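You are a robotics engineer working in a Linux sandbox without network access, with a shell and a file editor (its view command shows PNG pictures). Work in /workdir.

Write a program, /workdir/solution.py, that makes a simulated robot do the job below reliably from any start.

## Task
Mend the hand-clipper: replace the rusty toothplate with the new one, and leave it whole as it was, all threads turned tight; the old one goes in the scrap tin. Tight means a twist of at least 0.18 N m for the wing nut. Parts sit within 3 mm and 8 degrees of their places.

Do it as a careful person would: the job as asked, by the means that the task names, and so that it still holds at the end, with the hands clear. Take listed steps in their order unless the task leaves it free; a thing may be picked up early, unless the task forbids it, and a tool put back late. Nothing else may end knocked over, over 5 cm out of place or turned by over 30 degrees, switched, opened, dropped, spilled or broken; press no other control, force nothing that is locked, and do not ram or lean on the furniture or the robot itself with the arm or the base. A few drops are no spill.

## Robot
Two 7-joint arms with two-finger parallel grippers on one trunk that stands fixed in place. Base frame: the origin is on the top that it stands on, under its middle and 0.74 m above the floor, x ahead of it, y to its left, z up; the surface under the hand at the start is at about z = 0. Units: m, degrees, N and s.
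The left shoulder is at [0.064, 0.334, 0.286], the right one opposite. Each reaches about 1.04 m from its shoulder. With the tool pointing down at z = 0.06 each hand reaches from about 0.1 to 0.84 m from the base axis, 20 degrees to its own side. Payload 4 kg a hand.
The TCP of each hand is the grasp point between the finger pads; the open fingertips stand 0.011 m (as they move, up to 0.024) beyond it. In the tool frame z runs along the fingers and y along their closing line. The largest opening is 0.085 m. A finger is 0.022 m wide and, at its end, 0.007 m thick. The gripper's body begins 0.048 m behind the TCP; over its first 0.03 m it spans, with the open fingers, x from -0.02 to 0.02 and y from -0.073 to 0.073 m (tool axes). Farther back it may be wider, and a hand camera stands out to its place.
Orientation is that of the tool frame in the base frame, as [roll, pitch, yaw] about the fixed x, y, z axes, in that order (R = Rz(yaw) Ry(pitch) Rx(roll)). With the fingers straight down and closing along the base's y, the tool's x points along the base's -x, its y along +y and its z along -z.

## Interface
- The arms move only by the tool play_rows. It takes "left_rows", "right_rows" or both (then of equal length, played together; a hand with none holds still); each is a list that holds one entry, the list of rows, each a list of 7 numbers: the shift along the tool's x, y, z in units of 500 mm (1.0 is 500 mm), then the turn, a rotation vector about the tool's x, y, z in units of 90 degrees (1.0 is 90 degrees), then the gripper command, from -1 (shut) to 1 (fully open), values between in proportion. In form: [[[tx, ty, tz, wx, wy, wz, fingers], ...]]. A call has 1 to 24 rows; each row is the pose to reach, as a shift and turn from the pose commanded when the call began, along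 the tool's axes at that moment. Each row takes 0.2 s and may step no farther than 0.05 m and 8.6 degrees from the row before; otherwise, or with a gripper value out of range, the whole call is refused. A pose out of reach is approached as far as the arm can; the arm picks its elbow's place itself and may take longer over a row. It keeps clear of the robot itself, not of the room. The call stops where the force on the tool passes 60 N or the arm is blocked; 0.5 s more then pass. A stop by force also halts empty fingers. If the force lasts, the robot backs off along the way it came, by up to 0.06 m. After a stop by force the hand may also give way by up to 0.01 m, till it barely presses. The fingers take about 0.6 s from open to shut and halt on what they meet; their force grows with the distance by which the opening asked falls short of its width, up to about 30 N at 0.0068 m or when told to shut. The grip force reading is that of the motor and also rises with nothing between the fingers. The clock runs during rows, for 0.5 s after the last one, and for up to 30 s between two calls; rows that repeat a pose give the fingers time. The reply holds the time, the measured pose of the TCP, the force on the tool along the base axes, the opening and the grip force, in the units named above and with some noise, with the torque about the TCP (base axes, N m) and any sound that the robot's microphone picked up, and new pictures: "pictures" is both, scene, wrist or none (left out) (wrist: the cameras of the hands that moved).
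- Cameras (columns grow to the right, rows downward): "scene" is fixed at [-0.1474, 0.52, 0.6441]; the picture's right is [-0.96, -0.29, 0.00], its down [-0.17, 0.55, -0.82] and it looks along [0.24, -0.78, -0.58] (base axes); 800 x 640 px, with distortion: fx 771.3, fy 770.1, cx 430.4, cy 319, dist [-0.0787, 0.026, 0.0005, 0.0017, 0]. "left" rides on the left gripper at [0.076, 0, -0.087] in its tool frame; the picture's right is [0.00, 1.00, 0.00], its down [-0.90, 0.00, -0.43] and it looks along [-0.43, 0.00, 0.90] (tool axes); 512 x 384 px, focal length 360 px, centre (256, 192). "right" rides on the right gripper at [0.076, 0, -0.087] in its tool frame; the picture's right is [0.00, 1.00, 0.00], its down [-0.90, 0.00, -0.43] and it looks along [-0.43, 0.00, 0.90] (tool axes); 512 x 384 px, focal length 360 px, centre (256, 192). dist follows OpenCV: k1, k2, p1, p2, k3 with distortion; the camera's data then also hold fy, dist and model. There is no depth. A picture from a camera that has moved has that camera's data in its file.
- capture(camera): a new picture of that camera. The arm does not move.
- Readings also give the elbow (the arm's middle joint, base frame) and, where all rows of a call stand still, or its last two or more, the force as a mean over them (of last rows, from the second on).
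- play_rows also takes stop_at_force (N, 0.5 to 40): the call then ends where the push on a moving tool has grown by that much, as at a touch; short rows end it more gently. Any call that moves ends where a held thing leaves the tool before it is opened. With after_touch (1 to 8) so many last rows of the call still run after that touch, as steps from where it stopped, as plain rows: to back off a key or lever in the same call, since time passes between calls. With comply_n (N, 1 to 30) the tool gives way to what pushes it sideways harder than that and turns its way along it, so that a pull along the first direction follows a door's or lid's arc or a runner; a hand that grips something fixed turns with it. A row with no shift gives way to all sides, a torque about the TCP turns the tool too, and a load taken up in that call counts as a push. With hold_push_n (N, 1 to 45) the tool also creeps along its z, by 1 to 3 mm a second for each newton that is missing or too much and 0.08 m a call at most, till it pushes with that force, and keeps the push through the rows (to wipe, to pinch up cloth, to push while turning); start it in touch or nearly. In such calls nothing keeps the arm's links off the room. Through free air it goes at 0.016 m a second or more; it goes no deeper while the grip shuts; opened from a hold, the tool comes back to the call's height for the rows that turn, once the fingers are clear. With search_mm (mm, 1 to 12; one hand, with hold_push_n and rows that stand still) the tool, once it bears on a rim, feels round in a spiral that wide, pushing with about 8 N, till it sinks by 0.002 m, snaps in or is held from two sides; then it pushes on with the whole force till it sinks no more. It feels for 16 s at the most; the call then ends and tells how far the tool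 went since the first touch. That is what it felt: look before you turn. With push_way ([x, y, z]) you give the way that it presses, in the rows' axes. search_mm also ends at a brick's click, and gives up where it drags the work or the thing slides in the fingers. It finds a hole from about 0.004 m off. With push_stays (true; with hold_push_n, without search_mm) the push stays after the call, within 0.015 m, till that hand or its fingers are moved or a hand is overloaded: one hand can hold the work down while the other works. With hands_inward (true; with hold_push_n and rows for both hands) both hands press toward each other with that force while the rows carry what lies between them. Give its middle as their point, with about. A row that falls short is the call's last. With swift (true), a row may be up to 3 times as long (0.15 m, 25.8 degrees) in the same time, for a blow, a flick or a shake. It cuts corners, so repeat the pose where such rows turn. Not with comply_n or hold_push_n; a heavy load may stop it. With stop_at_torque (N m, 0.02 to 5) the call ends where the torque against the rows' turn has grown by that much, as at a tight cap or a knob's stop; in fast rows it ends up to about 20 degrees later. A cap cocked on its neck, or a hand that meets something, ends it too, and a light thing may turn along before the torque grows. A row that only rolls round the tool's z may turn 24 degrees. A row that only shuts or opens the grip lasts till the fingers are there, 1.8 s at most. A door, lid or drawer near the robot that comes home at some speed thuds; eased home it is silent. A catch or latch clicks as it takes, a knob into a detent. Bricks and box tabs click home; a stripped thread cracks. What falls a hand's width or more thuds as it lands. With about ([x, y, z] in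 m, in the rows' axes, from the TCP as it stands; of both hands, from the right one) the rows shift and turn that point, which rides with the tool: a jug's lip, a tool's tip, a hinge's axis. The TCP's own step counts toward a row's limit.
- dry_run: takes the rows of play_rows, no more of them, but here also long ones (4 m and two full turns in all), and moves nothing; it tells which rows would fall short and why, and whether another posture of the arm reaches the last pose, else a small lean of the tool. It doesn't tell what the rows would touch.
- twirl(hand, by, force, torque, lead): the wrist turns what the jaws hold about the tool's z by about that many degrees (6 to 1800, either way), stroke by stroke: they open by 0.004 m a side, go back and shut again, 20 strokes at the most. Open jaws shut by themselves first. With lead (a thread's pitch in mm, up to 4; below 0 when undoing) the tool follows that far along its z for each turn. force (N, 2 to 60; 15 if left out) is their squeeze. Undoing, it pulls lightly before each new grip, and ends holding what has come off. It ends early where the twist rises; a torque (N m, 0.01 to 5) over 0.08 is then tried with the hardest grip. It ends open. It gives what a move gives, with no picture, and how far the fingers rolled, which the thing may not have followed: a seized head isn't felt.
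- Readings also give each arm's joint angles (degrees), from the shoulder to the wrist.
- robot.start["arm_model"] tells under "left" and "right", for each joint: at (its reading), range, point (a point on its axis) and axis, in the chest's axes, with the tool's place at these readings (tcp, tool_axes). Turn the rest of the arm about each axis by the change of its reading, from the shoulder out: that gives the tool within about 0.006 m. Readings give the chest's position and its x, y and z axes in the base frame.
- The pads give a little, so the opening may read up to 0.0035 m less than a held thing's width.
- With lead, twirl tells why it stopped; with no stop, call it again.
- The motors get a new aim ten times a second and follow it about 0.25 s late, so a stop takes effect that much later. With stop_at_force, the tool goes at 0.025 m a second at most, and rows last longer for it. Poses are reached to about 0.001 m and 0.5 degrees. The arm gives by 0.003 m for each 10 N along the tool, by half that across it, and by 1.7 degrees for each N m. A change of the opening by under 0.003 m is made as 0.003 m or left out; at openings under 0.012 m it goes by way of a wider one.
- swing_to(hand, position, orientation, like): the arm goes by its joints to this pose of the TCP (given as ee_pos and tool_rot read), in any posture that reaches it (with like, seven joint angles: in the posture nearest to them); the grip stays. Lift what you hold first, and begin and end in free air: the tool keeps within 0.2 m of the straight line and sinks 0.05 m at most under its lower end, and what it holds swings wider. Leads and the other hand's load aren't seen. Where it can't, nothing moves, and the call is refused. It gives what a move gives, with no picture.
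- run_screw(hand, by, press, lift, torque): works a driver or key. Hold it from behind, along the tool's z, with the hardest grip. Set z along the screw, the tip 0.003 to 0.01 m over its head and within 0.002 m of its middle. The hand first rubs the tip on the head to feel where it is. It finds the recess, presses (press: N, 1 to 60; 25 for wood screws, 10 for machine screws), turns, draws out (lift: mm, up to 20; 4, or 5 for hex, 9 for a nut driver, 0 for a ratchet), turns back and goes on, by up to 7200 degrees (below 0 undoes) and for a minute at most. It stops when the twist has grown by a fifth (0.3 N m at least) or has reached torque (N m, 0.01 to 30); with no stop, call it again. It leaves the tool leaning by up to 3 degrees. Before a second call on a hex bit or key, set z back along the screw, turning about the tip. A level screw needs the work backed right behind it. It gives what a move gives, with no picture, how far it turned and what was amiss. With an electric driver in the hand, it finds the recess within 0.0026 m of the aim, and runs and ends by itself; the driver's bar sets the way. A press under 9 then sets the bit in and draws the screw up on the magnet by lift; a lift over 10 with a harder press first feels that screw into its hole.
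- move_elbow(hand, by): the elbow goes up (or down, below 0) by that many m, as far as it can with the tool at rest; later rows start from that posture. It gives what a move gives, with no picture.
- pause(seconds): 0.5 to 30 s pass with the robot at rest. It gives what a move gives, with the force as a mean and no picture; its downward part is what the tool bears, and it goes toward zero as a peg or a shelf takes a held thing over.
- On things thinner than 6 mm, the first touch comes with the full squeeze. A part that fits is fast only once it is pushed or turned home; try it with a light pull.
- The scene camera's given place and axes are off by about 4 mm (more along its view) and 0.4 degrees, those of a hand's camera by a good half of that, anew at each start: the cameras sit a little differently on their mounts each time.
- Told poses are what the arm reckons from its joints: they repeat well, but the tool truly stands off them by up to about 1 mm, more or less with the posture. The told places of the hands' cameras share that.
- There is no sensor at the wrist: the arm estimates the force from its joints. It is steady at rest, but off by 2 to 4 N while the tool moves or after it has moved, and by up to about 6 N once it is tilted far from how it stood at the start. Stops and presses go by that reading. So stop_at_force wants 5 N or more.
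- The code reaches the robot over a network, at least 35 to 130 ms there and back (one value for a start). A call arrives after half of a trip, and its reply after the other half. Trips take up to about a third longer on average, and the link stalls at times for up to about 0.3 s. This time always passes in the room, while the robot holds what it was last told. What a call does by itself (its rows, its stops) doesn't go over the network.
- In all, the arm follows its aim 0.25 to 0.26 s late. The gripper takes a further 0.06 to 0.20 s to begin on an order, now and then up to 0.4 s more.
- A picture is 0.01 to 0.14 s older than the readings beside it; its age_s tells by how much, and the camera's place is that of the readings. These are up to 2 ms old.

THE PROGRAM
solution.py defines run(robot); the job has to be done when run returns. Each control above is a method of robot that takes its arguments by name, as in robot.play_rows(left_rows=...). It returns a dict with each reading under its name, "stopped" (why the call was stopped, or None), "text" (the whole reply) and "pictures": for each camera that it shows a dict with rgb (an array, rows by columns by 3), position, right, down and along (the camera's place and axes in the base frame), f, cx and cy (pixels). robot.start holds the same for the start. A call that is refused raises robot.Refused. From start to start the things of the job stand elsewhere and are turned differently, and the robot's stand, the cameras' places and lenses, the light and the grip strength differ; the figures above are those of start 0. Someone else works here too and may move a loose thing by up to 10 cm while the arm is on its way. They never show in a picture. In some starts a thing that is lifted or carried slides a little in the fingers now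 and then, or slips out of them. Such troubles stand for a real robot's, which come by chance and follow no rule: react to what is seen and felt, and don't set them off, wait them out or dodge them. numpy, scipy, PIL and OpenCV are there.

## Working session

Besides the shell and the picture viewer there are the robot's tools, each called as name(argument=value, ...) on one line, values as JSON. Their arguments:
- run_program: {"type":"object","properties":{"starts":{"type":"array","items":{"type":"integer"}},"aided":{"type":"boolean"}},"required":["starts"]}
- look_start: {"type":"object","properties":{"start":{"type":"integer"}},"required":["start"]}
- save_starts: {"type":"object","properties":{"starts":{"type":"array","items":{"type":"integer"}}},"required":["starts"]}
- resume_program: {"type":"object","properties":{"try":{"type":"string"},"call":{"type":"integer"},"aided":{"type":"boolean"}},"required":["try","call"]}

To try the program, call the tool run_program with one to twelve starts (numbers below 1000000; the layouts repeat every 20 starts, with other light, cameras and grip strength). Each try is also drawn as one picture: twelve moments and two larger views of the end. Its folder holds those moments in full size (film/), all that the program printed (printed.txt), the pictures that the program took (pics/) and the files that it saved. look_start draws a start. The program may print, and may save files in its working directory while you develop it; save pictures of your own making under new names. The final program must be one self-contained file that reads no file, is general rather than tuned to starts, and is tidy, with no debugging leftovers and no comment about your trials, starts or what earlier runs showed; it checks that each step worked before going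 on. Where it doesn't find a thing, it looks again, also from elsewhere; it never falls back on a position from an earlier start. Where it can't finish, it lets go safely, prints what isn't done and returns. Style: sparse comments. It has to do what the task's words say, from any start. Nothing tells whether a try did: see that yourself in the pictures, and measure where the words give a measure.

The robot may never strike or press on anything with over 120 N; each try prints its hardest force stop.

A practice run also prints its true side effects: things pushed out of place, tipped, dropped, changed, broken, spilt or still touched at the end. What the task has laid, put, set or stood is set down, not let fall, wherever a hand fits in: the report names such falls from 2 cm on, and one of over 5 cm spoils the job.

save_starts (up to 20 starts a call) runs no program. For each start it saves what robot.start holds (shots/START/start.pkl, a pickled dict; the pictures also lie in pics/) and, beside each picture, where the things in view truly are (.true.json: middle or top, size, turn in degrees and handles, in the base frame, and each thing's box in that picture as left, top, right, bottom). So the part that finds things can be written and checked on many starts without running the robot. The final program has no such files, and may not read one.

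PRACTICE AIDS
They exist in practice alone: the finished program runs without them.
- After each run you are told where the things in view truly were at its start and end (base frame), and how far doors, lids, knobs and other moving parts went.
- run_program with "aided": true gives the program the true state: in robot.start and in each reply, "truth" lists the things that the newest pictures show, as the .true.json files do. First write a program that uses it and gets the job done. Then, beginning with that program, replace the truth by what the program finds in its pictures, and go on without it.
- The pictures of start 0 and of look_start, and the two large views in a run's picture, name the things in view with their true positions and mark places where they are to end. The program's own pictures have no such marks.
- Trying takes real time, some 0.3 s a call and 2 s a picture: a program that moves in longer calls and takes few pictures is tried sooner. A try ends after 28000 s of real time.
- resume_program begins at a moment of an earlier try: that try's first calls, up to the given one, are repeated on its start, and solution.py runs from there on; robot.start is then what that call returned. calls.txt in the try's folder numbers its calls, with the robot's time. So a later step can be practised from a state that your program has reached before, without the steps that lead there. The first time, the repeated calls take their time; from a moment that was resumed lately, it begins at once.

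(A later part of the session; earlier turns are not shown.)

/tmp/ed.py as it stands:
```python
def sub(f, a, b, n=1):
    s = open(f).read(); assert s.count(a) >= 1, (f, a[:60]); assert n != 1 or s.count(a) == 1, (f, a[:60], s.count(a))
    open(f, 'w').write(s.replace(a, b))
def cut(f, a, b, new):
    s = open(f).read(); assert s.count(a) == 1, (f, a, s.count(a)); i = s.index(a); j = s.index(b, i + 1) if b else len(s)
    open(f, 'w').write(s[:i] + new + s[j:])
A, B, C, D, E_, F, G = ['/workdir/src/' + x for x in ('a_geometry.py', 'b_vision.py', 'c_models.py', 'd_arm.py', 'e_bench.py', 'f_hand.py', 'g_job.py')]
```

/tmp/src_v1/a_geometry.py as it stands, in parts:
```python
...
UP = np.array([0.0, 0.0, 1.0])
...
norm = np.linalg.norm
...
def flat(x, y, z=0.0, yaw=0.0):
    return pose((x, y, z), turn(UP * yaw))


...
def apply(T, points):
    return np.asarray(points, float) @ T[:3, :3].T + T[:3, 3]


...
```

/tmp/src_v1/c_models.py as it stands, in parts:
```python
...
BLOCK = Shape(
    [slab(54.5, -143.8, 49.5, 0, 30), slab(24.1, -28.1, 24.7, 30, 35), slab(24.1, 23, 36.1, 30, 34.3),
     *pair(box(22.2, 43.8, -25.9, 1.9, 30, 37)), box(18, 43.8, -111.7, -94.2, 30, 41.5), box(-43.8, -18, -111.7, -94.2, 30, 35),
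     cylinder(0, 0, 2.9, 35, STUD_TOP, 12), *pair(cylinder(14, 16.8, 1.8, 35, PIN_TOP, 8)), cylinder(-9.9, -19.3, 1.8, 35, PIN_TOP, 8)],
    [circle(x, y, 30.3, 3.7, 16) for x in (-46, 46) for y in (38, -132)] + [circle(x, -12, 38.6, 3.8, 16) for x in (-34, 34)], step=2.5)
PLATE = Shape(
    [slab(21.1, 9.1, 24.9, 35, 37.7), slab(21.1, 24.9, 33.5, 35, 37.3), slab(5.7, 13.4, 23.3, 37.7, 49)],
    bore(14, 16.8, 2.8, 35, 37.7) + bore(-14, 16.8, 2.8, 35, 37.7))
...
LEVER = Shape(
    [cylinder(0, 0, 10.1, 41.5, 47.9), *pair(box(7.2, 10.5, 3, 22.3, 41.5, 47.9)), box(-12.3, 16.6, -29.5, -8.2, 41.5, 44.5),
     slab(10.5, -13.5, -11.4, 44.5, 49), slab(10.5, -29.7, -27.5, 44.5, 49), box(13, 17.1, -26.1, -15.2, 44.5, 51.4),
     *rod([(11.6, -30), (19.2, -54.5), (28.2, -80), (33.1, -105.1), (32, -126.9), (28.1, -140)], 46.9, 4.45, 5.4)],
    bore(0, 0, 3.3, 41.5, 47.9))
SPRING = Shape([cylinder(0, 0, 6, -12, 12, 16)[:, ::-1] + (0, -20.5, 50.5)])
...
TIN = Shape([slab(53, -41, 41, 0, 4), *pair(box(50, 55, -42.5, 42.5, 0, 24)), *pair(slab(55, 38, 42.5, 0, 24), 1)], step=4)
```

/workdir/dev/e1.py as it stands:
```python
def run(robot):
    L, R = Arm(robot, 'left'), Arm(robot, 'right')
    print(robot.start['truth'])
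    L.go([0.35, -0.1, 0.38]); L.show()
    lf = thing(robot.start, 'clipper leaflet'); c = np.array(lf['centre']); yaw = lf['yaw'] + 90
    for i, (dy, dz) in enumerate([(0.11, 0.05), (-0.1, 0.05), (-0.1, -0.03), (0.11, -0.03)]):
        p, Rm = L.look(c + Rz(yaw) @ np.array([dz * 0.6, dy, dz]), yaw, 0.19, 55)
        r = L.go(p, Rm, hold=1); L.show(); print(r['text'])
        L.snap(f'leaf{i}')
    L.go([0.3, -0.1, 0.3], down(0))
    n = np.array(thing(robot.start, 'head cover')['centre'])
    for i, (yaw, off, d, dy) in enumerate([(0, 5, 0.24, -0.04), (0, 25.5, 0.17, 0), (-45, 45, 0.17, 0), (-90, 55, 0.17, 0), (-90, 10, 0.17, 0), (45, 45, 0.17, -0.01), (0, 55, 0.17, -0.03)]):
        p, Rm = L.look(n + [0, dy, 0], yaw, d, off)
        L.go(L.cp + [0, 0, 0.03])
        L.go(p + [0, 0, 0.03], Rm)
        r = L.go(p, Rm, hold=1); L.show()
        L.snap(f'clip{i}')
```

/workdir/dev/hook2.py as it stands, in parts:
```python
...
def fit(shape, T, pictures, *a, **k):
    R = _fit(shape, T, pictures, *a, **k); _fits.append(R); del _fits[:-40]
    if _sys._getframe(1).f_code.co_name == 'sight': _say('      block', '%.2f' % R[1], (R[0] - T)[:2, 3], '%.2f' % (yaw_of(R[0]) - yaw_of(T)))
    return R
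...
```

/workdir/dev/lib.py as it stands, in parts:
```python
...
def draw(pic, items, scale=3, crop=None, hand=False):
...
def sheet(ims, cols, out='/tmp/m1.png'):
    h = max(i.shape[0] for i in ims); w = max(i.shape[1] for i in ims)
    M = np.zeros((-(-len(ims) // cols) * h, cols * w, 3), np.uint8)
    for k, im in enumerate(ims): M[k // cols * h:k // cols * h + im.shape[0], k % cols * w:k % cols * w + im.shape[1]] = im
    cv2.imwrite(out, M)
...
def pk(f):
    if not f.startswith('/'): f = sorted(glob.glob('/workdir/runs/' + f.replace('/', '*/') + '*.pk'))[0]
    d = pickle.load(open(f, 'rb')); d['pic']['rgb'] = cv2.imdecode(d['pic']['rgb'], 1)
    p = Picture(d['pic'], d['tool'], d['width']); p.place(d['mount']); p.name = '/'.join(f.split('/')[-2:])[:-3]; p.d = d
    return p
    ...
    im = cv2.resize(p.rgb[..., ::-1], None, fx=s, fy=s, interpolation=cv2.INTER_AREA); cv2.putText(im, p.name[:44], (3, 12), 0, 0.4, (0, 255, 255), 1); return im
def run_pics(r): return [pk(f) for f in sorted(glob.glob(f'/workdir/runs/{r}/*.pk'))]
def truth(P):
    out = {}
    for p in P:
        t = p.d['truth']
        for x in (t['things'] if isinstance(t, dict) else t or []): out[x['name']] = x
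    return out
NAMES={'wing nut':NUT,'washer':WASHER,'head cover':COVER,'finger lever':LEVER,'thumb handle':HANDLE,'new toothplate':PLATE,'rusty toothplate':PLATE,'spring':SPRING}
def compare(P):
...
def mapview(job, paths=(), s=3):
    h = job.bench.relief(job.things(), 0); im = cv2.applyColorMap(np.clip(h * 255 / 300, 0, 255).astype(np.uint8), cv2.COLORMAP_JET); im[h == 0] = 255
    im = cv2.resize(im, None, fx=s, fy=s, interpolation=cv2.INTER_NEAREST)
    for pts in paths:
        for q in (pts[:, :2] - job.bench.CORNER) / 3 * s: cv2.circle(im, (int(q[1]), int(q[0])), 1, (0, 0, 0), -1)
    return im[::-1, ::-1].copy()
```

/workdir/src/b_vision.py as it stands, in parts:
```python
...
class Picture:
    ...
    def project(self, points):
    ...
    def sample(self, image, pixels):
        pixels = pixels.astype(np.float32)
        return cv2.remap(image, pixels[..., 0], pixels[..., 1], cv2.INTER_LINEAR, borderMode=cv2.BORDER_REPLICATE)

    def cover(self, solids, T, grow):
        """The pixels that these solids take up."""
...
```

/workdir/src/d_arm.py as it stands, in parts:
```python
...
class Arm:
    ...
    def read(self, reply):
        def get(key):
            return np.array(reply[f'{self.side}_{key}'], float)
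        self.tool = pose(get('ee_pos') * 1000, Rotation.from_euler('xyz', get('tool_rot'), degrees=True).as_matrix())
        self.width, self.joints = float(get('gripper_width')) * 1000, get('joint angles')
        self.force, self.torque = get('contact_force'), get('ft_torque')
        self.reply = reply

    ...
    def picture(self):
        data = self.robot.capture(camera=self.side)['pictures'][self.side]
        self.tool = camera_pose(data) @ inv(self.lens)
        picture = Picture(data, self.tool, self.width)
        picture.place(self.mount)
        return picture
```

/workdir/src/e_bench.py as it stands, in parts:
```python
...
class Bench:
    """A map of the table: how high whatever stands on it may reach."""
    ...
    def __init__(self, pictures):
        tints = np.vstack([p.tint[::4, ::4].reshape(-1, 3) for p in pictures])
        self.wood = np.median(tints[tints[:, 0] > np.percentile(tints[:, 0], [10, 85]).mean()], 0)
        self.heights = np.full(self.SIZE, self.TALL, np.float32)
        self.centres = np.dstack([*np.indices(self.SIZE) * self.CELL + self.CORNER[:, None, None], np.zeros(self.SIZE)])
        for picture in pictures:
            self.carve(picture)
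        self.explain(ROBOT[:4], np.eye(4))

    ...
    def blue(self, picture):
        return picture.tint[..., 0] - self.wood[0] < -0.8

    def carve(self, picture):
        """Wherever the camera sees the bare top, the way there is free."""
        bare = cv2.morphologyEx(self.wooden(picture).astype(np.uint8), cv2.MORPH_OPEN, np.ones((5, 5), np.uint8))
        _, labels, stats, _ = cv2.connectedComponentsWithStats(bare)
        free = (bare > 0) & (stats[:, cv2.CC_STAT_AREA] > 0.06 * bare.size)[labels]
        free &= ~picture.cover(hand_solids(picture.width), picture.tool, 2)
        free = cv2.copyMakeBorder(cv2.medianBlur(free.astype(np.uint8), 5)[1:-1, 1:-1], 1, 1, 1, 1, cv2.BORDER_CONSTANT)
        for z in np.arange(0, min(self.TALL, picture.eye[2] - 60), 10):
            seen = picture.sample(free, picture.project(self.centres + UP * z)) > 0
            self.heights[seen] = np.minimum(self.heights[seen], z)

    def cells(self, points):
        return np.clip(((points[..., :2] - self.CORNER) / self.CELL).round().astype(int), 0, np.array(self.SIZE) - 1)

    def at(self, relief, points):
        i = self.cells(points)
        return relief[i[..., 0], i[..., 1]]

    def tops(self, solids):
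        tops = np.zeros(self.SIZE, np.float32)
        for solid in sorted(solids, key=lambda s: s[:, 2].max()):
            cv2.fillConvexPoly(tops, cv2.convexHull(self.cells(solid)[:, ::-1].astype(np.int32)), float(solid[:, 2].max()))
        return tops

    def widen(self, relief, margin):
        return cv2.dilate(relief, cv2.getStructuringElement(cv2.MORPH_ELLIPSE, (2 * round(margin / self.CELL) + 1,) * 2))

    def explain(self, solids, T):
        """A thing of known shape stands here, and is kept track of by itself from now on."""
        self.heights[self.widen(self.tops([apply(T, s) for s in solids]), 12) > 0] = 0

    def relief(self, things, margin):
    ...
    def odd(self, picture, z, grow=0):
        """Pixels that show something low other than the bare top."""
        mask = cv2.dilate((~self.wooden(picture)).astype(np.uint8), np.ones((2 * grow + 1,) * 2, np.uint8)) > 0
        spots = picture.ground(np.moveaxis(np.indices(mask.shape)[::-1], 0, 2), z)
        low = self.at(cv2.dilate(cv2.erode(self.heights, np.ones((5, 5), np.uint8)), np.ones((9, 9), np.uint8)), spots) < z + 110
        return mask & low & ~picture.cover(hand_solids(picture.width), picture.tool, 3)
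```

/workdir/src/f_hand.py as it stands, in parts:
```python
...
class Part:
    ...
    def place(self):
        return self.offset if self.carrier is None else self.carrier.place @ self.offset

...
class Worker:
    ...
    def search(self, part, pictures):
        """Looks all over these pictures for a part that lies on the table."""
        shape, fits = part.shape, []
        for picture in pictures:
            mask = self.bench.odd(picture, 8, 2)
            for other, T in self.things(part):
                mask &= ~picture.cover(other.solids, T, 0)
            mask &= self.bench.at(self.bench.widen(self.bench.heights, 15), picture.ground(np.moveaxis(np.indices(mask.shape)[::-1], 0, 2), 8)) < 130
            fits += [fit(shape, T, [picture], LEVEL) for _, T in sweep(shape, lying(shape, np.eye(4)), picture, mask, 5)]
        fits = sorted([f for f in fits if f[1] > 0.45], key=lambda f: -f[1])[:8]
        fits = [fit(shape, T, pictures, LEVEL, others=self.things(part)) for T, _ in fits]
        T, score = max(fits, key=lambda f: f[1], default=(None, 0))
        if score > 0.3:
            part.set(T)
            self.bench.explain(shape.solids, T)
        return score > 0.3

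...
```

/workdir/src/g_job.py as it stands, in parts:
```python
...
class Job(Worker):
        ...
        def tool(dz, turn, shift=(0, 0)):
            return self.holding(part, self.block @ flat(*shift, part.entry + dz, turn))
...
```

View /workdir/start0/pics/000_scene.png

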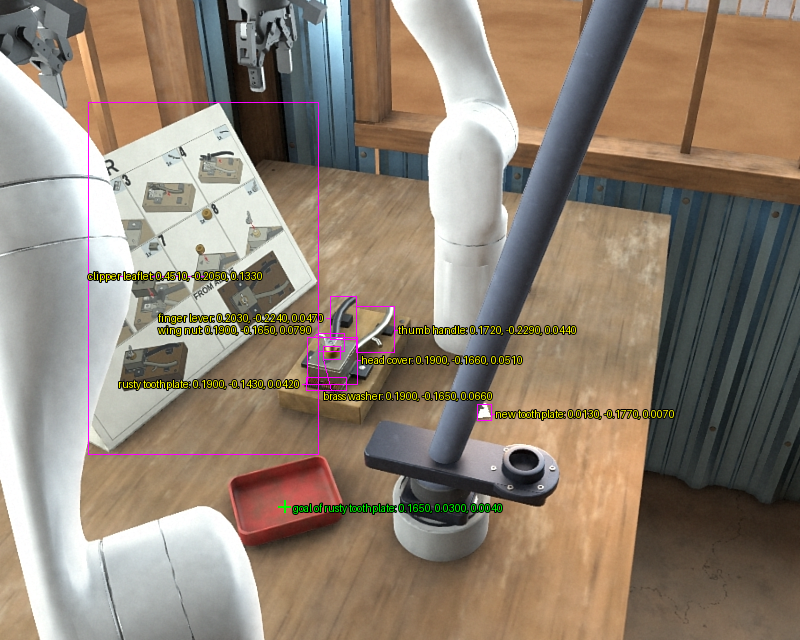

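```bash
cd /workdir; rm -rf /tmp/src_v2; cp -r src /tmp/src_v2; cat > /tmp/e.py <<'EOF'
exec(open('/tmp/ed.py').read())
sub(E_, """        self.heights = np.full(self.SIZE, self.TALL, np.float32)
""", """        self.free, self.known = np.zeros((int(self.TALL) // 10, *self.SIZE), bool), np.zeros(self.SIZE, bool)
""")
cut(E_, "        for z in np.arange(0, min(self.TALL, picture.eye[2] - 60), 10):", "    def cells(", '''        for z in range(0, int(min(self.TALL, picture.eye[2] - 60)), 10):
            self.free[z // 10] |= picture.sample(free, picture.project(self.centres + UP * z)) > 0
        self.level()

    def level(self):
        """Low things are taken to be solid; tall ones may lean over free space."""
        self.solid = np.where(self.known, 0, np.where(self.free.any(0), 10 * self.free.argmax(0), self.TALL)).astype(np.float32)
        labels = ndimage.label(self.solid > 0)[0]
        tall = np.isin(labels, labels[self.solid > 200])
        self.heights = np.where(tall, self.TALL - 10 * self.free[::-1].argmin(0), self.solid).astype(np.float32)

''')
sub(E_, """        self.heights[self.widen(self.tops([apply(T, s) for s in solids]), 12) > 0] = 0
""", """        self.known |= self.widen(self.tops([apply(T, s) for s in solids]), 12) > 0
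        self.level()
""")
sub(E_, "cv2.erode(self.heights, np.ones((5, 5), np.uint8))", "cv2.erode(self.solid, np.ones((5, 5), np.uint8))")
sub(F, "self.bench.widen(self.bench.heights, 15)", "self.bench.widen(self.bench.solid, 15)")
EOF
python /tmp/e.py; cat > /tmp/t.py <<'EOF'
exec(open('/workdir/dev/lib.py').read())
ims = []
for r in ['020_start20', '021_start22', '021_start23', '021_start29', '021_start30', '021_start39', '019_start16', '013_start5']:
    fs = sorted(glob.glob(f'/workdir/runs/{r}/*.pk'))[:13]
    P = [pk(f) for f in fs]
    st = P[-1].d['state']
    b = Bench(P[:7]); b.explain(BLOCK.solids, st['block']); b.explain(TIN.solids, st['tin'])
    for p in P[7:11]: b.carve(p)
    b.explain(PLATE.solids, st['parts']['new toothplate'][0])
    class J: bench = b; things = lambda s=None: [(BLOCK, st['block']), (TIN, st['tin']), (PLATE, st['parts']['new toothplate'][0])]
    im = mapview(J, s=1.3); cv2.putText(im, r, (3, 12), 0, 0.45, (255, 255, 255), 1); ims.append(im)
sheet(ims, 3)
EOF
python /tmp/t.py
```

```text
(no output)
```

View /tmp/m1.png

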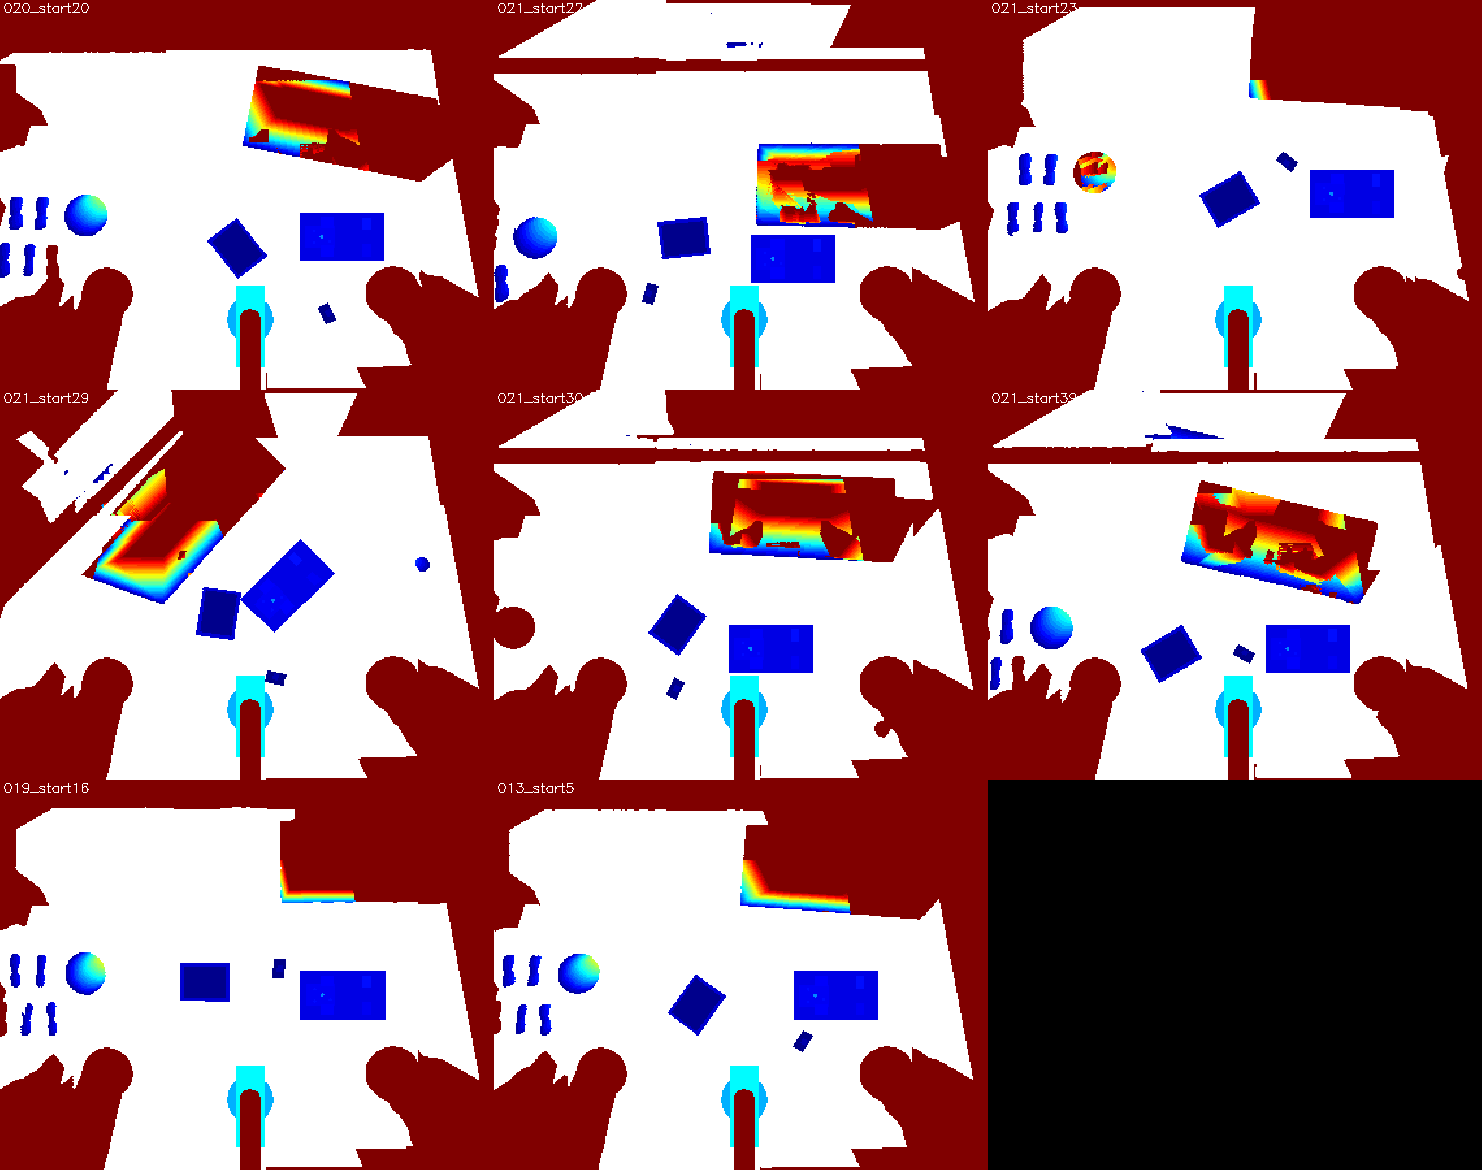

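```bash
cd /workdir; cat > /tmp/t.py <<'EOF'
exec(open('/workdir/dev/lib.py').read())
ims = []
for r in ['021_start22', '021_start39']:
    fs = sorted(glob.glob(f'/workdir/runs/{r}/*.pk'))[:13]
    P = [pk(f) for f in fs]
    st = P[-1].d['state']
    b = Bench(P[:7]); b.explain(BLOCK.solids, st['block']); b.explain(TIN.solids, st['tin'])
    for p in P[7:11]: b.carve(p)
    print(truth(P).get('clipper leaflet'))
    for y in (-20, -60, -100, -140, -180, -220):
        j = int((y + 560) / 3)
        im = cv2.resize(b.free[::-1, 53:240, j].astype(np.uint8) * 255, (187 * 2, 200), interpolation=cv2.INTER_NEAREST)
        im = cv2.cvtColor(im, cv2.COLOR_GRAY2BGR); cv2.putText(im, f'{r} y{y}', (3, 190), 0, 0.45, (0, 0, 255), 1); ims.append(cv2.copyMakeBorder(im, 2, 2, 2, 2, cv2.BORDER_CONSTANT, value=(0, 255, 0)))
    if r == '021_start22': ims += [cv2.resize(p.rgb[..., ::-1], (272, 204)) for p in P[:9]]
sheet(ims, 3)
EOF
python /tmp/t.py
```

```text
{'name': 'clipper leaflet', 'centre': [0.308, -0.239, 0.133], 'size': [0.42, 0.193, 0.265], 'yaw': -91.0, 'tilt': 0, 'foot_top_z': [0.0, 0.265]}
{'name': 'clipper leaflet', 'centre': [0.386, -0.095, 0.133], 'size': [0.42, 0.193, 0.265], 'yaw': -104.0, 'tilt': 0, 'foot_top_z': [0.0, 0.265]}
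```

View /tmp/m1.png

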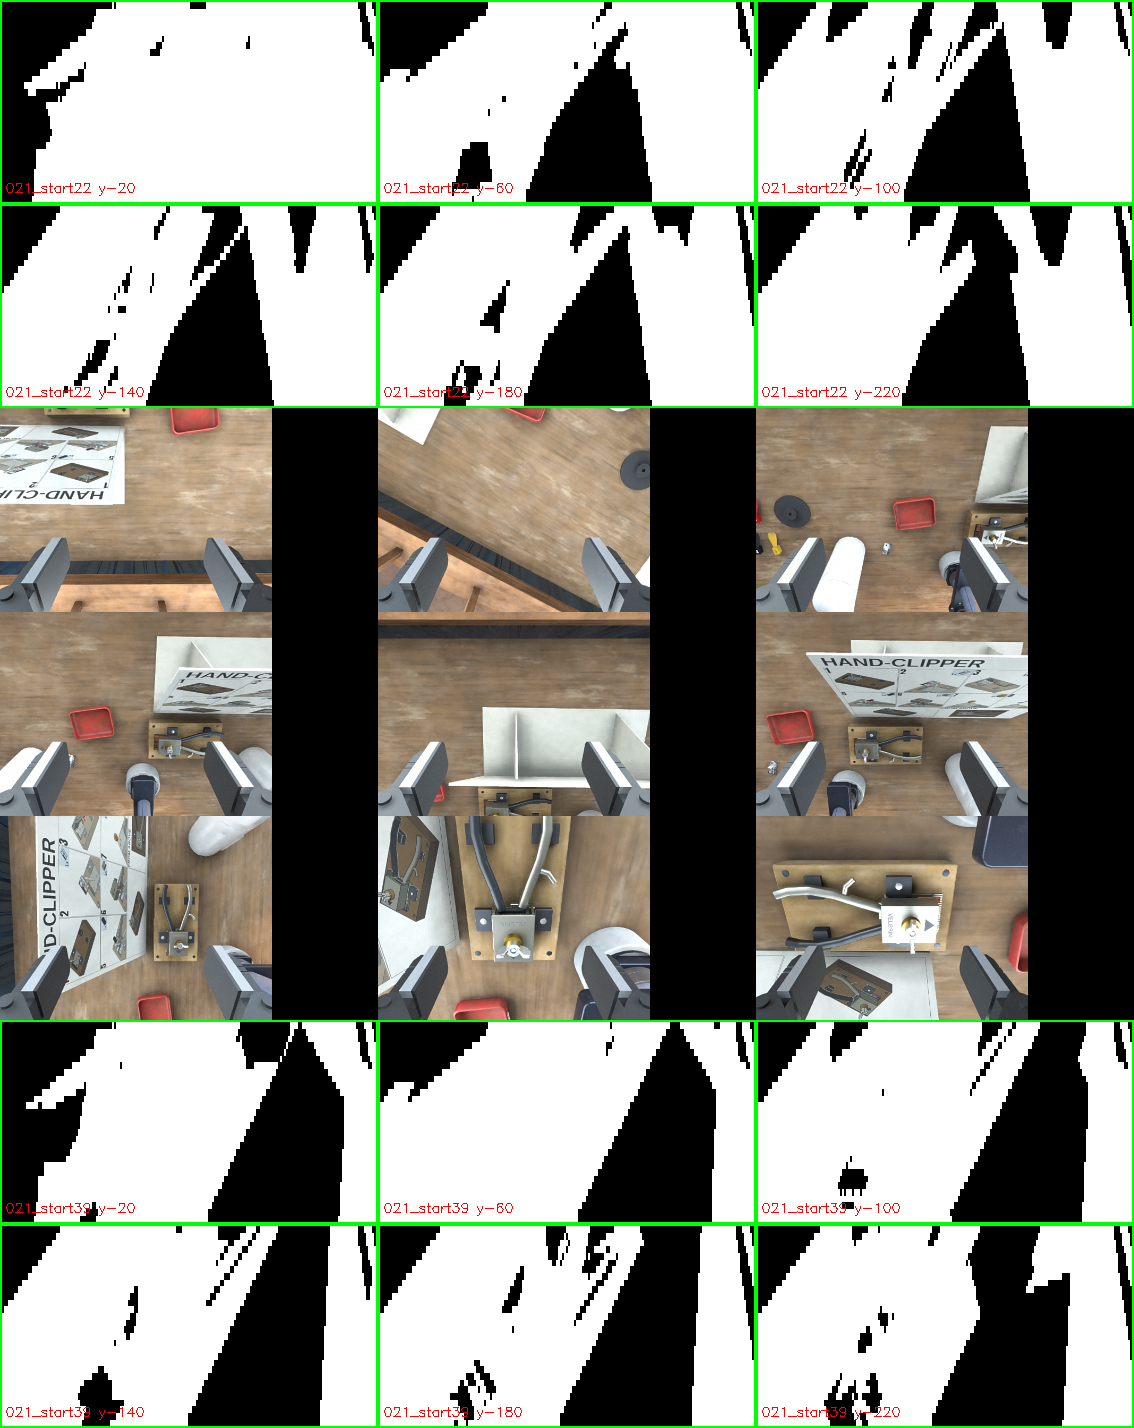

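```bash
cd /workdir; cat > /tmp/e.py <<'EOF'
exec(open('/tmp/ed.py').read())
cut(E_, "    def level(self):", "    def cells(", '''    def level(self):
        """Builds up from the table what may be solid: a thing may lean, but nothing floats."""
        layer = foot = ~(self.free[0] | self.known)
        self.heights = np.zeros(self.SIZE, np.float32)
        for k, free in enumerate(self.free):
            layer = (self.widen(layer.astype(np.uint8), 6) > 0) & foot & ~free
            self.heights[layer] = 10 * (k + 1)

''')
sub(E_, "cv2.erode(self.solid, np.ones((5, 5), np.uint8))", "cv2.erode(self.heights, np.ones((5, 5), np.uint8))")
sub(F, "self.bench.widen(self.bench.solid, 15)", "self.bench.widen(self.bench.heights, 15)")
EOF
python /tmp/e.py; cat >> dev/lib.py <<'EOF'
def leaflet_pts(t):
    c = np.array(t['centre']) * 1000; T = flat(c[0], c[1], 0, t['yaw'])
    return T, np.array([(x, -96 + s * 124, s * 265) for x in np.linspace(-208, 208, 100) for s in np.linspace(0, 1, 40)])
def bench_of(r):
    P = [pk(f) for f in sorted(glob.glob(f'/workdir/runs/{r}/*.pk'))[:13]]
    st = P[-1].d['state']
    b = Bench(P[:7]); b.explain(BLOCK.solids, st['block']); b.explain(TIN.solids, st['tin'])
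    for p in P[7:11]: b.carve(p)
    b.explain(PLATE.solids, st['parts']['new toothplate'][0])
    return b, st, P
EOF
cat > /tmp/t.py <<'EOF'
exec(open('/workdir/dev/lib.py').read())
ims = []
for r in ['020_start20', '021_start22', '021_start23', '021_start29', '021_start30', '021_start39', '019_start16', '013_start5']:
    b, st, P = bench_of(r)
    T, pts = leaflet_pts(truth(P)['clipper leaflet']); X = apply(T, pts)
    print(r, 'under by', [round((X[:, 2] - b.at(b.widen(b.heights, m), X)).max()) for m in (0, 3, 6, 12)])
    class J: bench = b; things = lambda s=None: [(BLOCK, st['block']), (TIN, st['tin']), (PLATE, st['parts']['new toothplate'][0])]
    im = mapview(J, s=1.3); cv2.putText(im, r, (3, 12), 0, 0.45, (255, 255, 255), 1); ims.append(im)
sheet(ims, 3)
EOF
python /tmp/t.py
```

```text
020_start20 under by [265, 38, 28, 15]
021_start22 under by [116, 35, 28, 18]
021_start23 under by [7, 0, -35, -35]
021_start29 under by [38, 28, 25, 8]
021_start30 under by [19, 13, 2, -11]
021_start39 under by [27, 20, 13, -4]
019_start16 under by [265, 183, 0, -35]
013_start5 under by [265, 265, 4, -19]
```

View /tmp/m1.png

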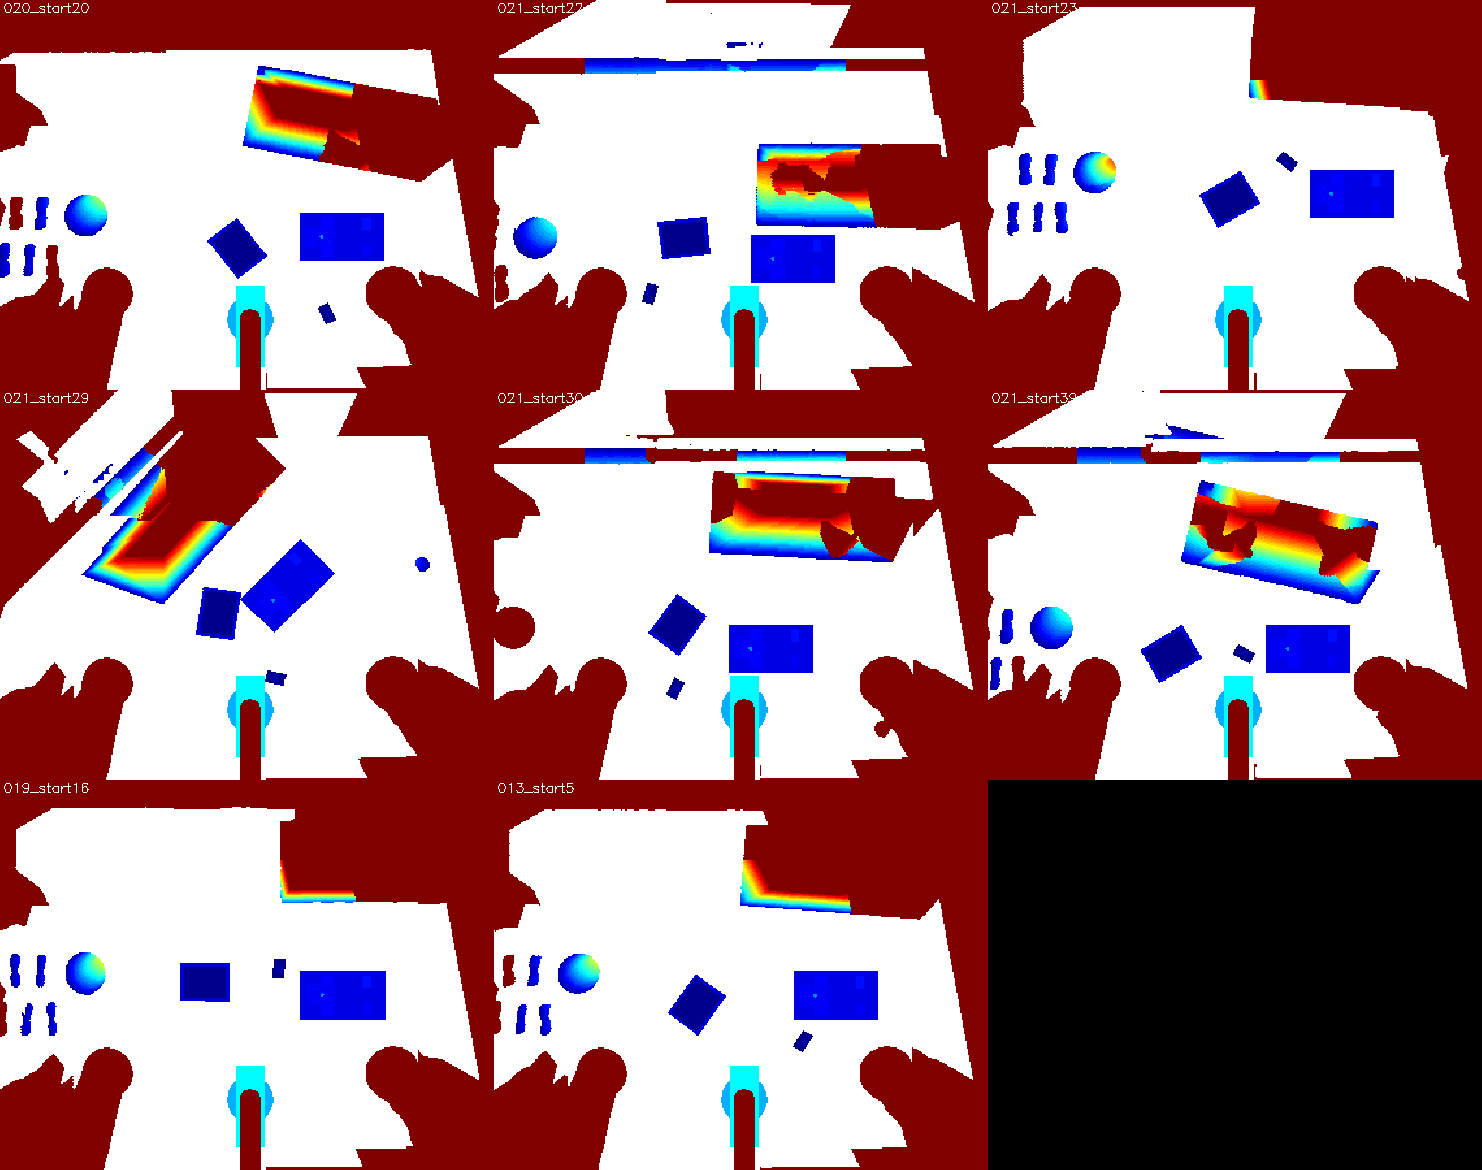

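```bash
cd /workdir; cat > /tmp/t.py <<'EOF'
exec(open('/workdir/dev/lib.py').read())
b, st, P = bench_of('021_start22')
T, pts = leaflet_pts(truth(P)['clipper leaflet'])
ims = []
for p in [P[i] for i in (0, 3, 4, 5, 6, 2)]:
    im = p.rgb[..., ::-1].copy()
    for top, col in ((28, (0, 0, 255)), (50, (0, 255, 0)), (70, (255, 0, 0))):
        q = p.project(apply(T, [(-210, -96, 0), (-210, top, 265), (210, top, 265), (210, -96, 0)]))
        cv2.polylines(im, [q.round().astype(np.int32)], True, col, 1)
    ims.append(im)
sheet(ims, 3)
EOF
python /tmp/t.py
```

```text
(no output)
```

View /tmp/m1.png

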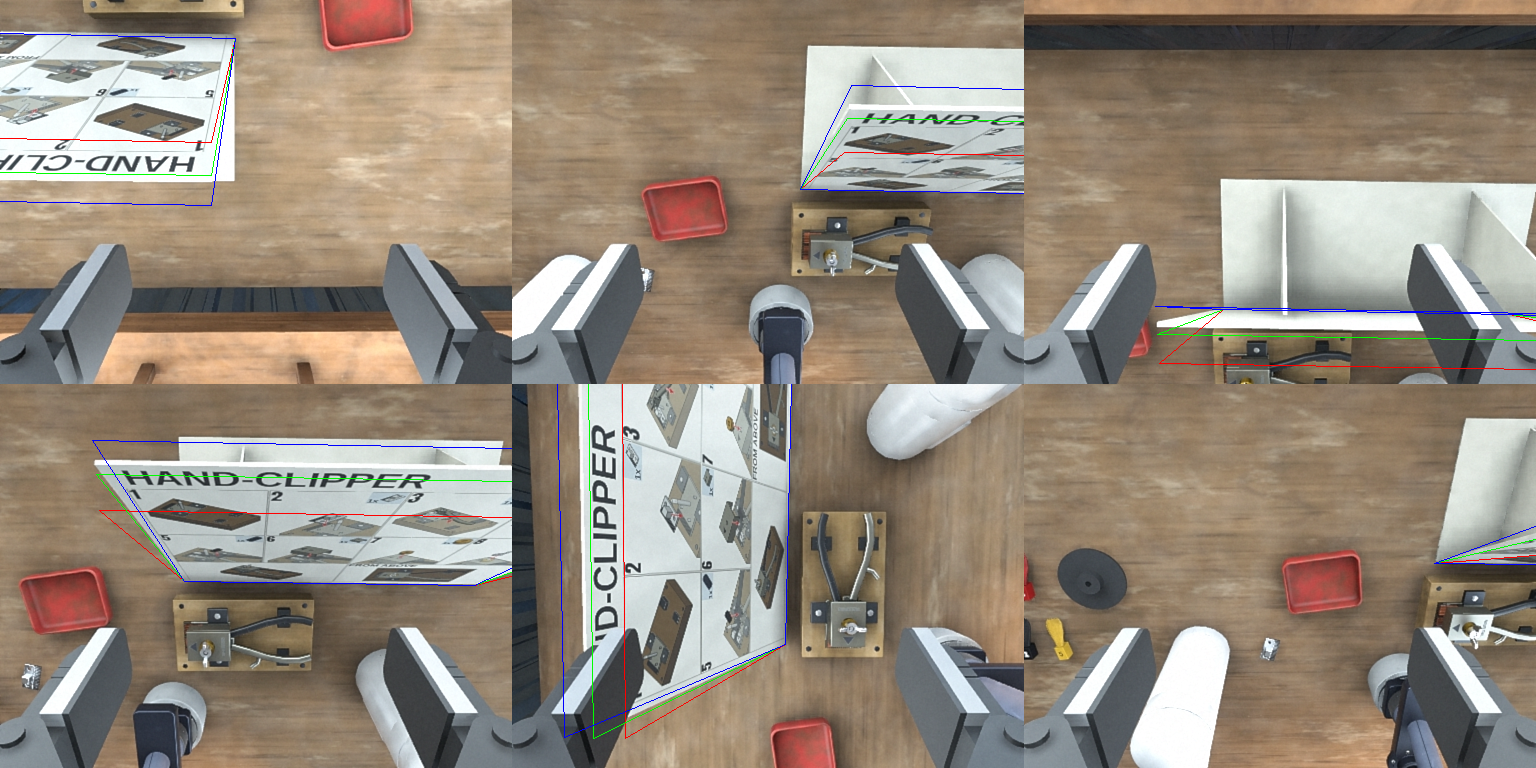

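```bash
cd /workdir; sed -i 's/-96 + s \* 124/-96 + s * 152/' dev/lib.py; cat > /tmp/t.py <<'EOF'
exec(open('/workdir/dev/lib.py').read())
for r in ['020_start20', '021_start22', '021_start23', '021_start29', '021_start30', '021_start39', '019_start16', '013_start5']:
    t0 = time.time(); b, st, P = bench_of(r)
    T, pts = leaflet_pts(truth(P)['clipper leaflet']); X = apply(T, pts)
    print(r, 'under by', [round((X[:, 2] - b.at(b.widen(b.heights, m), X)).max()) for m in (0, 3, 6, 12)], round(time.time() - t0, 1))
EOF
python /tmp/t.py; for r in 021_start39 021_start29; do grep -B3 -A12 "Slipped" runs/$r/log.txt | cut -c1-220; done; grep -l Slipped runs/*/log.txt
```

```text
020_start20 under by [265, 0, -10, -30] 2.6
021_start22 under by [245, 0, -5, -5] 2.5
021_start23 under by [7, 0, -35, -35] 2.4
021_start29 under by [7, 0, -12, -15] 2.3
021_start30 under by [0, -9, -19, -30] 2.2
021_start39 under by [135, 0, -5, -15] 2.2
019_start16 under by [265, 149, 0, -35] 2.2
013_start5 under by [265, 204, 0, -35] 2.1
   t442 pick #50 new toothplate (150.2 -8.1 -23.1 y88.6 t0.2) w12.1 None  score 0.63
20 lay the new toothplate aside | call 277 t 442 cpu 38
   t443 parking #50 new toothplate (150.0 -8.0 -23.3 y88.6 t0.2) w12.1 (149.3 -8.5 -35.0 y88.6 t0.0)  
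   TROUBLE Slipped('it slipped out of the fingers') call 280 at (136.9 -7.9 62.1 y178.9 t167.9) olution.py", line 521, in play
      play {'stop_at_force': 20} None at [137.4  -8.1 122.3] goal [136.9  -7.9 122.1] F [-0.8  0.4  1.4] tq [ 0.05 -0.17 -0.13] q7 -54.4 []
   truth [('new toothplate', [0.144, -0.008, 0.007], 75.0, 0, [0.0, 0.015])]
21 find the new toothplate | call 283 t 448 cpu 38
   t451 search #52 new toothplate (164.3 -13.7 -35.0 y74.6 t0.0) w84.8 True  
   t451 recover #52 new toothplate (164.3 -13.7 -35.0 y74.6 t0.0) w84.8 None  
22 pick up the new toothplate | call 286 t 451 cpu 39
   t455 spot #53 new toothplate (164.0 -13.5 -35.0 y74.6 t0.0) w84.8 True  score 0.60
   t461 pick #54 new toothplate (163.5 -13.8 -22.6 y75.1 t0.2) w12.1 None  score 0.60
23 put on the new toothplate | call 294 t 461 cpu 39
      block 0.75 [0.22 0.03] 0.00
      regard #55 new toothplate still 0.59 slid 0.60 d [-0.06 -0.    0.23] [ 0.08 -0.29 -0.02]  true-est [-0.5 -1.6  0.3] tilt 0
      block 0.73 [-0.12 -0.01] 0.02
runs/021_start39/log.txt
```

```bash
cd /workdir; grep -i -l "slip\|left the tool" runs/*/printed.txt runs/*/calls.txt 2>/dev/null; grep -i -B6 -A3 "slip\|left the tool" runs/*/printed.txt | cut -c1-200 | head -80; grep -h "SLID" runs/02*/log.txt runs/019*/log.txt | cut -c1-170
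```

```text
runs/005_start16/printed.txt
runs/006_start16/printed.txt
runs/021_start39/printed.txt
runs/005_start16/printed.txt-   T {'name': 'brass washer', 'centre': [0.4, 0.039, 0.004], 'size': [0.02, 0.02, 0.008], 'yaw': 0.0, 'tilt': 0, 'foot_top_z': [0.0, 0.008]}
runs/005_start16/printed.txt-head cover at p [ 0.2384 -0.1641  0.0721] err [-1.6  0.9 -0.3] aerr [-0.  -0.  -0.1] w 0.0579 F [-0.1  0.1  0.9] q [76.2 43.7 10.5 88.4 -9.7 48.8 27.9] t 198.4
runs/005_start16/printed.txt-head cover shut p [ 0.2392 -0.1642  0.0722] err [-0.8  0.8 -0.2] aerr [-0.  -0.2 -0.5] w 0.0429 F [1.4 1.6 0.9] q [76.3 43.7 10.5 88.3 -9.4 48.7 28. ] t 200.1
runs/005_start16/printed.txt-   T {'name': 'head cover', 'centre': [0.239, -0.166, 0.051], 'size': [0.043, 0.057, 0.022], 'yaw': -1.0, 'tilt': 0, 'foot_top_z': [0.04, 0.062]}
runs/005_start16/printed.txt- p [ 0.2386 -0.164   0.1171] err [-1.4  1.  -0.3] aerr [-0.  -0.1 -0.5] w 0.0429 F [-0.3  0.9  0.7] q [76.4 39.8 10.7 86.1 -8.2 54.8 27.1] t 202.6
runs/005_start16/printed.txt-   T {'name': 'head cover', 'centre': [0.238, -0.166, 0.096], 'size': [0.043, 0.057, 0.022], 'yaw': -1.0, 'tilt': 1, 'foot_top_z': [0.085, 0.107]}
runs/005_start16/printed.txt:STOP stopped in row 9 (left hand): the held thing left the tool; the commanded pose is now the measured one ["left joints allow a turn about the tool's z of: [180.0, -300.
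runs/005_start16/printed.txt:STOP stopped in row 1 (left hand): the held thing left the tool; the commanded pose is now the measured one ["left joints allow a turn about the tool's z of: [180.0, -300.
runs/005_start16/printed.txt-head cover above p [0.4002 0.1204 0.1108] err [0. 0. 0.] aerr [0. 0. 0.] w 0.0 F [ 0.5 -0.2  0.4] q [ 39.9  27.7  11.6 111.9  -8.2  41.2  66.8] t 205.9
runs/005_start16/printed.txt-STOP stopped in row 12 (left hand): the force on the tool changed by as much as was asked; the commanded pose now lies on the row's line, as far along as the tool got ["le
runs/005_start16/printed.txt-head cover touch p [0.4006 0.1205 0.0458] err [0. 0. 0.] aerr [0. 0. 0.] w 0.0 F [-0.2 -1.2  1.3] q [ 37.5  35.6   8.6 114.9 -10.   30.4  68.3] t 214.1
--
runs/006_start16/printed.txt-    settle 1 [-0.4  0.8 -0.5] 0.3
runs/006_start16/printed.txt-    settle 2 [-0.3  0.8 -0.4] 0.2
runs/006_start16/printed.txt-    settle 3 [-0.2  0.7 -0.4] 0.24
runs/006_start16/printed.txt-coil spring at p [ 0.2364 -0.1871  0.0742] err [ 0.1 -0.8  0.4] aerr [ 0.1 -0.2  0. ] w 0.0227 F [  1.5 -12.4   5.1] q [ 70.5  45.7  -1.1  83.    1.3  51.4 107.9] t 261.9
runs/006_start16/printed.txt-coil spring shut p [ 0.2364 -0.1871  0.0743] err [ 0.1 -0.8  0.5] aerr [ 0.2 -0.3  0.2] w 0.0227 F [  0.6 -12.9   4.9] q [ 70.6  45.7  -1.   82.9   1.3  51.6 107.7] t 262.
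runs/006_start16/printed.txt-   T {'name': 'coil spring', 'centre': [0.241, -0.187, 0.05], 'size': [0.024, 0.012, 0.012], 'yaw': 0.0, 'tilt': 6, 'foot_top_z': [0.044, 0.057]}
runs/006_start16/printed.txt:STOP stopped in row 4 (left hand): the held thing left the tool; the commanded pose is now the measured one ["left joints allow a turn about the tool's z of: [110.0, -270.
runs/006_start16/printed.txt- p [ 0.2351 -0.178   0.0994] err [0. 0. 0.] aerr [0. 0. 0.] w 0.0 F [-1.1  1.  -0.7] q [ 70.4  43.2  -1.3  82.5   1.7  55.3 107.3] t 264.2
runs/006_start16/printed.txt-   T {'name': 'coil spring', 'centre': [0.24, -0.187, 0.05], 'size': [0.024, 0.012, 0.012], 'yaw': 0.0, 'tilt': 4, 'foot_top_z': [0.044, 0.057]}
runs/006_start16/printed.txt-coil spring above p [ 0.4005 -0.0901  0.0332] err [ 0.5 -0.1 -0.1] aerr [-0.  -0.2 -0. ] w 0.0 F [-0.3  1.5 -0.7] q [ 49.2  48.8  -3.   85.8   3.3  45.4 126.5] t 267.1
--
runs/021_start39/printed.txt:   SLIP at [136.9  -7.9  62.1] t 444.3
runs/021_start39/printed.txt:lay the new toothplate aside: it slipped out of the fingers
runs/021_start39/printed.txt-put on the head cover: the head cover does not go home
runs/021_start39/printed.txt-put on the head cover: the head cover does not go home
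runs/021_start39/printed.txt-stopped at 33
      regard #26 finger lever still 0.37 slid 0.65 d [-0.25 -0.15  3.96] [0.1  1.09 0.46] SLID true-est [-0.5  0.2 -0.8] tilt 1
      regard #53 finger lever still 0.33 slid 0.62 d [-0.2   0.21  4.3 ] [-0.39  0.88 -0.18] SLID true-est [ 0.2  1.3 -0.1] tilt 1
      regard #14 wing nut still 0.37 slid 0.54 d [-0.26 -0.16 -0.36] [-0.31 -0.13  0.07] SLID true-est [-0.1 -0.9 -0.4] tilt 0
      regard #26 finger lever still 0.38 slid 0.70 d [0.2  0.21 4.1 ] [-0.46  0.92 -0.13] SLID true-est [ 0.7 -0.  -1.1] tilt 2
      regard #76 head cover still 0.13 slid 0.66 d [ 0.27 -0.01  3.68] [ 0.01 -0.44  0.28] SLID true-est [0.6 0.1 0.4] tilt 1
      regard #13 wing nut still 0.08 slid 0.26 d [0.13 0.02 1.91] [-0.01  1.5  -0.01] SLID true-est [0.8 0.9 1.1] tilt 1
      regard #25 finger lever still 0.42 slid 0.70 d [-0.58 -0.4  -0.05] [-0.27  0.29 -0.08] SLID true-est [-0.7  0.8  0.1] tilt 0
      regard #29 thumb handle still 0.40 slid 0.55 d [0.19 0.35 0.09] [ 0.11 -0.23 -0.41] SLID true-est [0.7 1.8 0.5] tilt 0
      regard #49 finger lever still 0.29 slid 0.62 d [0.19 0.18 4.74] [-0.36  1.56  0.36] SLID true-est [-0.6  1.  -1.2] tilt 2
      regard #65 wing nut still 0.18 slid 0.38 d [-0.05  0.19  1.85] [ 0.32 -0.09 -0.17] SLID true-est [1.7 0.4 1.8] tilt 0
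      regard #73 wing nut still 0.26 slid 0.47 d [0.08 0.28 1.11] [ 0.88  0.56 -0.07] SLID true-est [1.5 0.5 1.8] tilt 0
```

```bash
cd /workdir; cat > /tmp/t.py <<'EOF'
exec(open('/workdir/dev/lib.py').read())
ims = []
for r in ['020_start20', '021_start22', '021_start23', '021_start30', '021_start39']:
    b, st, P = bench_of(r)
    for f in sorted(glob.glob(f'/workdir/runs/{r}/*.pk')):
        if not ('put_on' in f or 'park' in f): continue
        p = pk(f); s = p.d['state']['parts']
        T = s['spring'][0]
        if np.linalg.norm(apply(T, SPRING.middle) - p.tool[:3, 3]) > 95 or s['head cover'][2]: continue
        if np.linalg.norm(apply(s['finger lever'][0], (17.2, -48, 42.9))[:2] - p.tool[:2, 3]) > 8: continue
        others = [(LEVER, s['finger lever'][0])]
        T2, sc = fit(SPRING, T, [p], (3, 3, 0, 0, 0, 5), others=others)
        m = b.blue(p); c = p.cover(SPRING.solids, T, 0)
        t = truth([p]).get('coil spring')
        print(p.name, 'score %.2f' % sc, 'blue in %.2f' % m[c].mean(), 'out', (m & ~p.cover(SPRING.solids, T, 4)).sum(), 'of', c.sum(), 'fit-est', apply(T2, SPRING.middle) - apply(T, SPRING.middle), t and np.array(t['centre']) * 1000 - apply(T, SPRING.middle))
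        im = draw(p, [(SPRING, T2)], 2, (150, 110)); ims.append(im)
        q = Picture(dict(p.d['pic'], rgb=np.dstack([m * 255] * 3).astype(np.uint8)), p.tool, p.width); q.place(p.d['mount']); ims.append(draw(q, [(SPRING, T2)], 2, (150, 110)))
sheet(ims, 4)
EOF
python /tmp/t.py
```

```text
020_start20/027_park-attempt score 0.42 blue in 0.83 out 0 of 2030 fit-est [ 0.84 -0.43 -0.  ] [-0.16  0.09  0.  ]
020_start20/079_put_on-attempt score 0.44 blue in 0.83 out 0 of 1654 fit-est [ 0.38 -0.02  0.  ] [-0.67  0.14 -0.5 ]
021_start22/027_park-attempt score 0.43 blue in 0.73 out 308 of 2093 fit-est [0.48 0.59 0.  ] [-1.49 -2.02  0.  ]
021_start22/055_put_on-attempt score 0.48 blue in 0.83 out 0 of 1669 fit-est [-0.22  0.34  0.  ] [-1.45  0.71 -0.5 ]
021_start23/027_park-attempt score 0.51 blue in 0.86 out 0 of 2005 fit-est [-0.19  0.66  0.  ] [-0.51  0.92  0.  ]
021_start23/051_put_on-attempt score 0.51 blue in 0.86 out 0 of 1637 fit-est [0.02 0.6  0.  ] [-1.52  1.05 -0.5 ]
021_start30/027_park-attempt score 0.55 blue in 0.79 out 0 of 2081 fit-est [0.42 0.73 0.  ] [1.1  1.12 0.  ]
021_start30/057_put_on-attempt score 0.44 blue in 0.88 out 0 of 1628 fit-est [-0.7  -0.25 -0.  ] [-2.07 -0.82 -0.5 ]
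021_start39/027_park-attempt score 0.27 blue in 0.77 out 0 of 1937 fit-est [0.69 0.01 0.  ] [ 0.43 -2.05  0.  ]
021_start39/067_put_on-attempt score 0.38 blue in 0.80 out 0 of 1572 fit-est [-0.19  0.85 -0.  ] [-0.97 -1.05  2.5 ]
```

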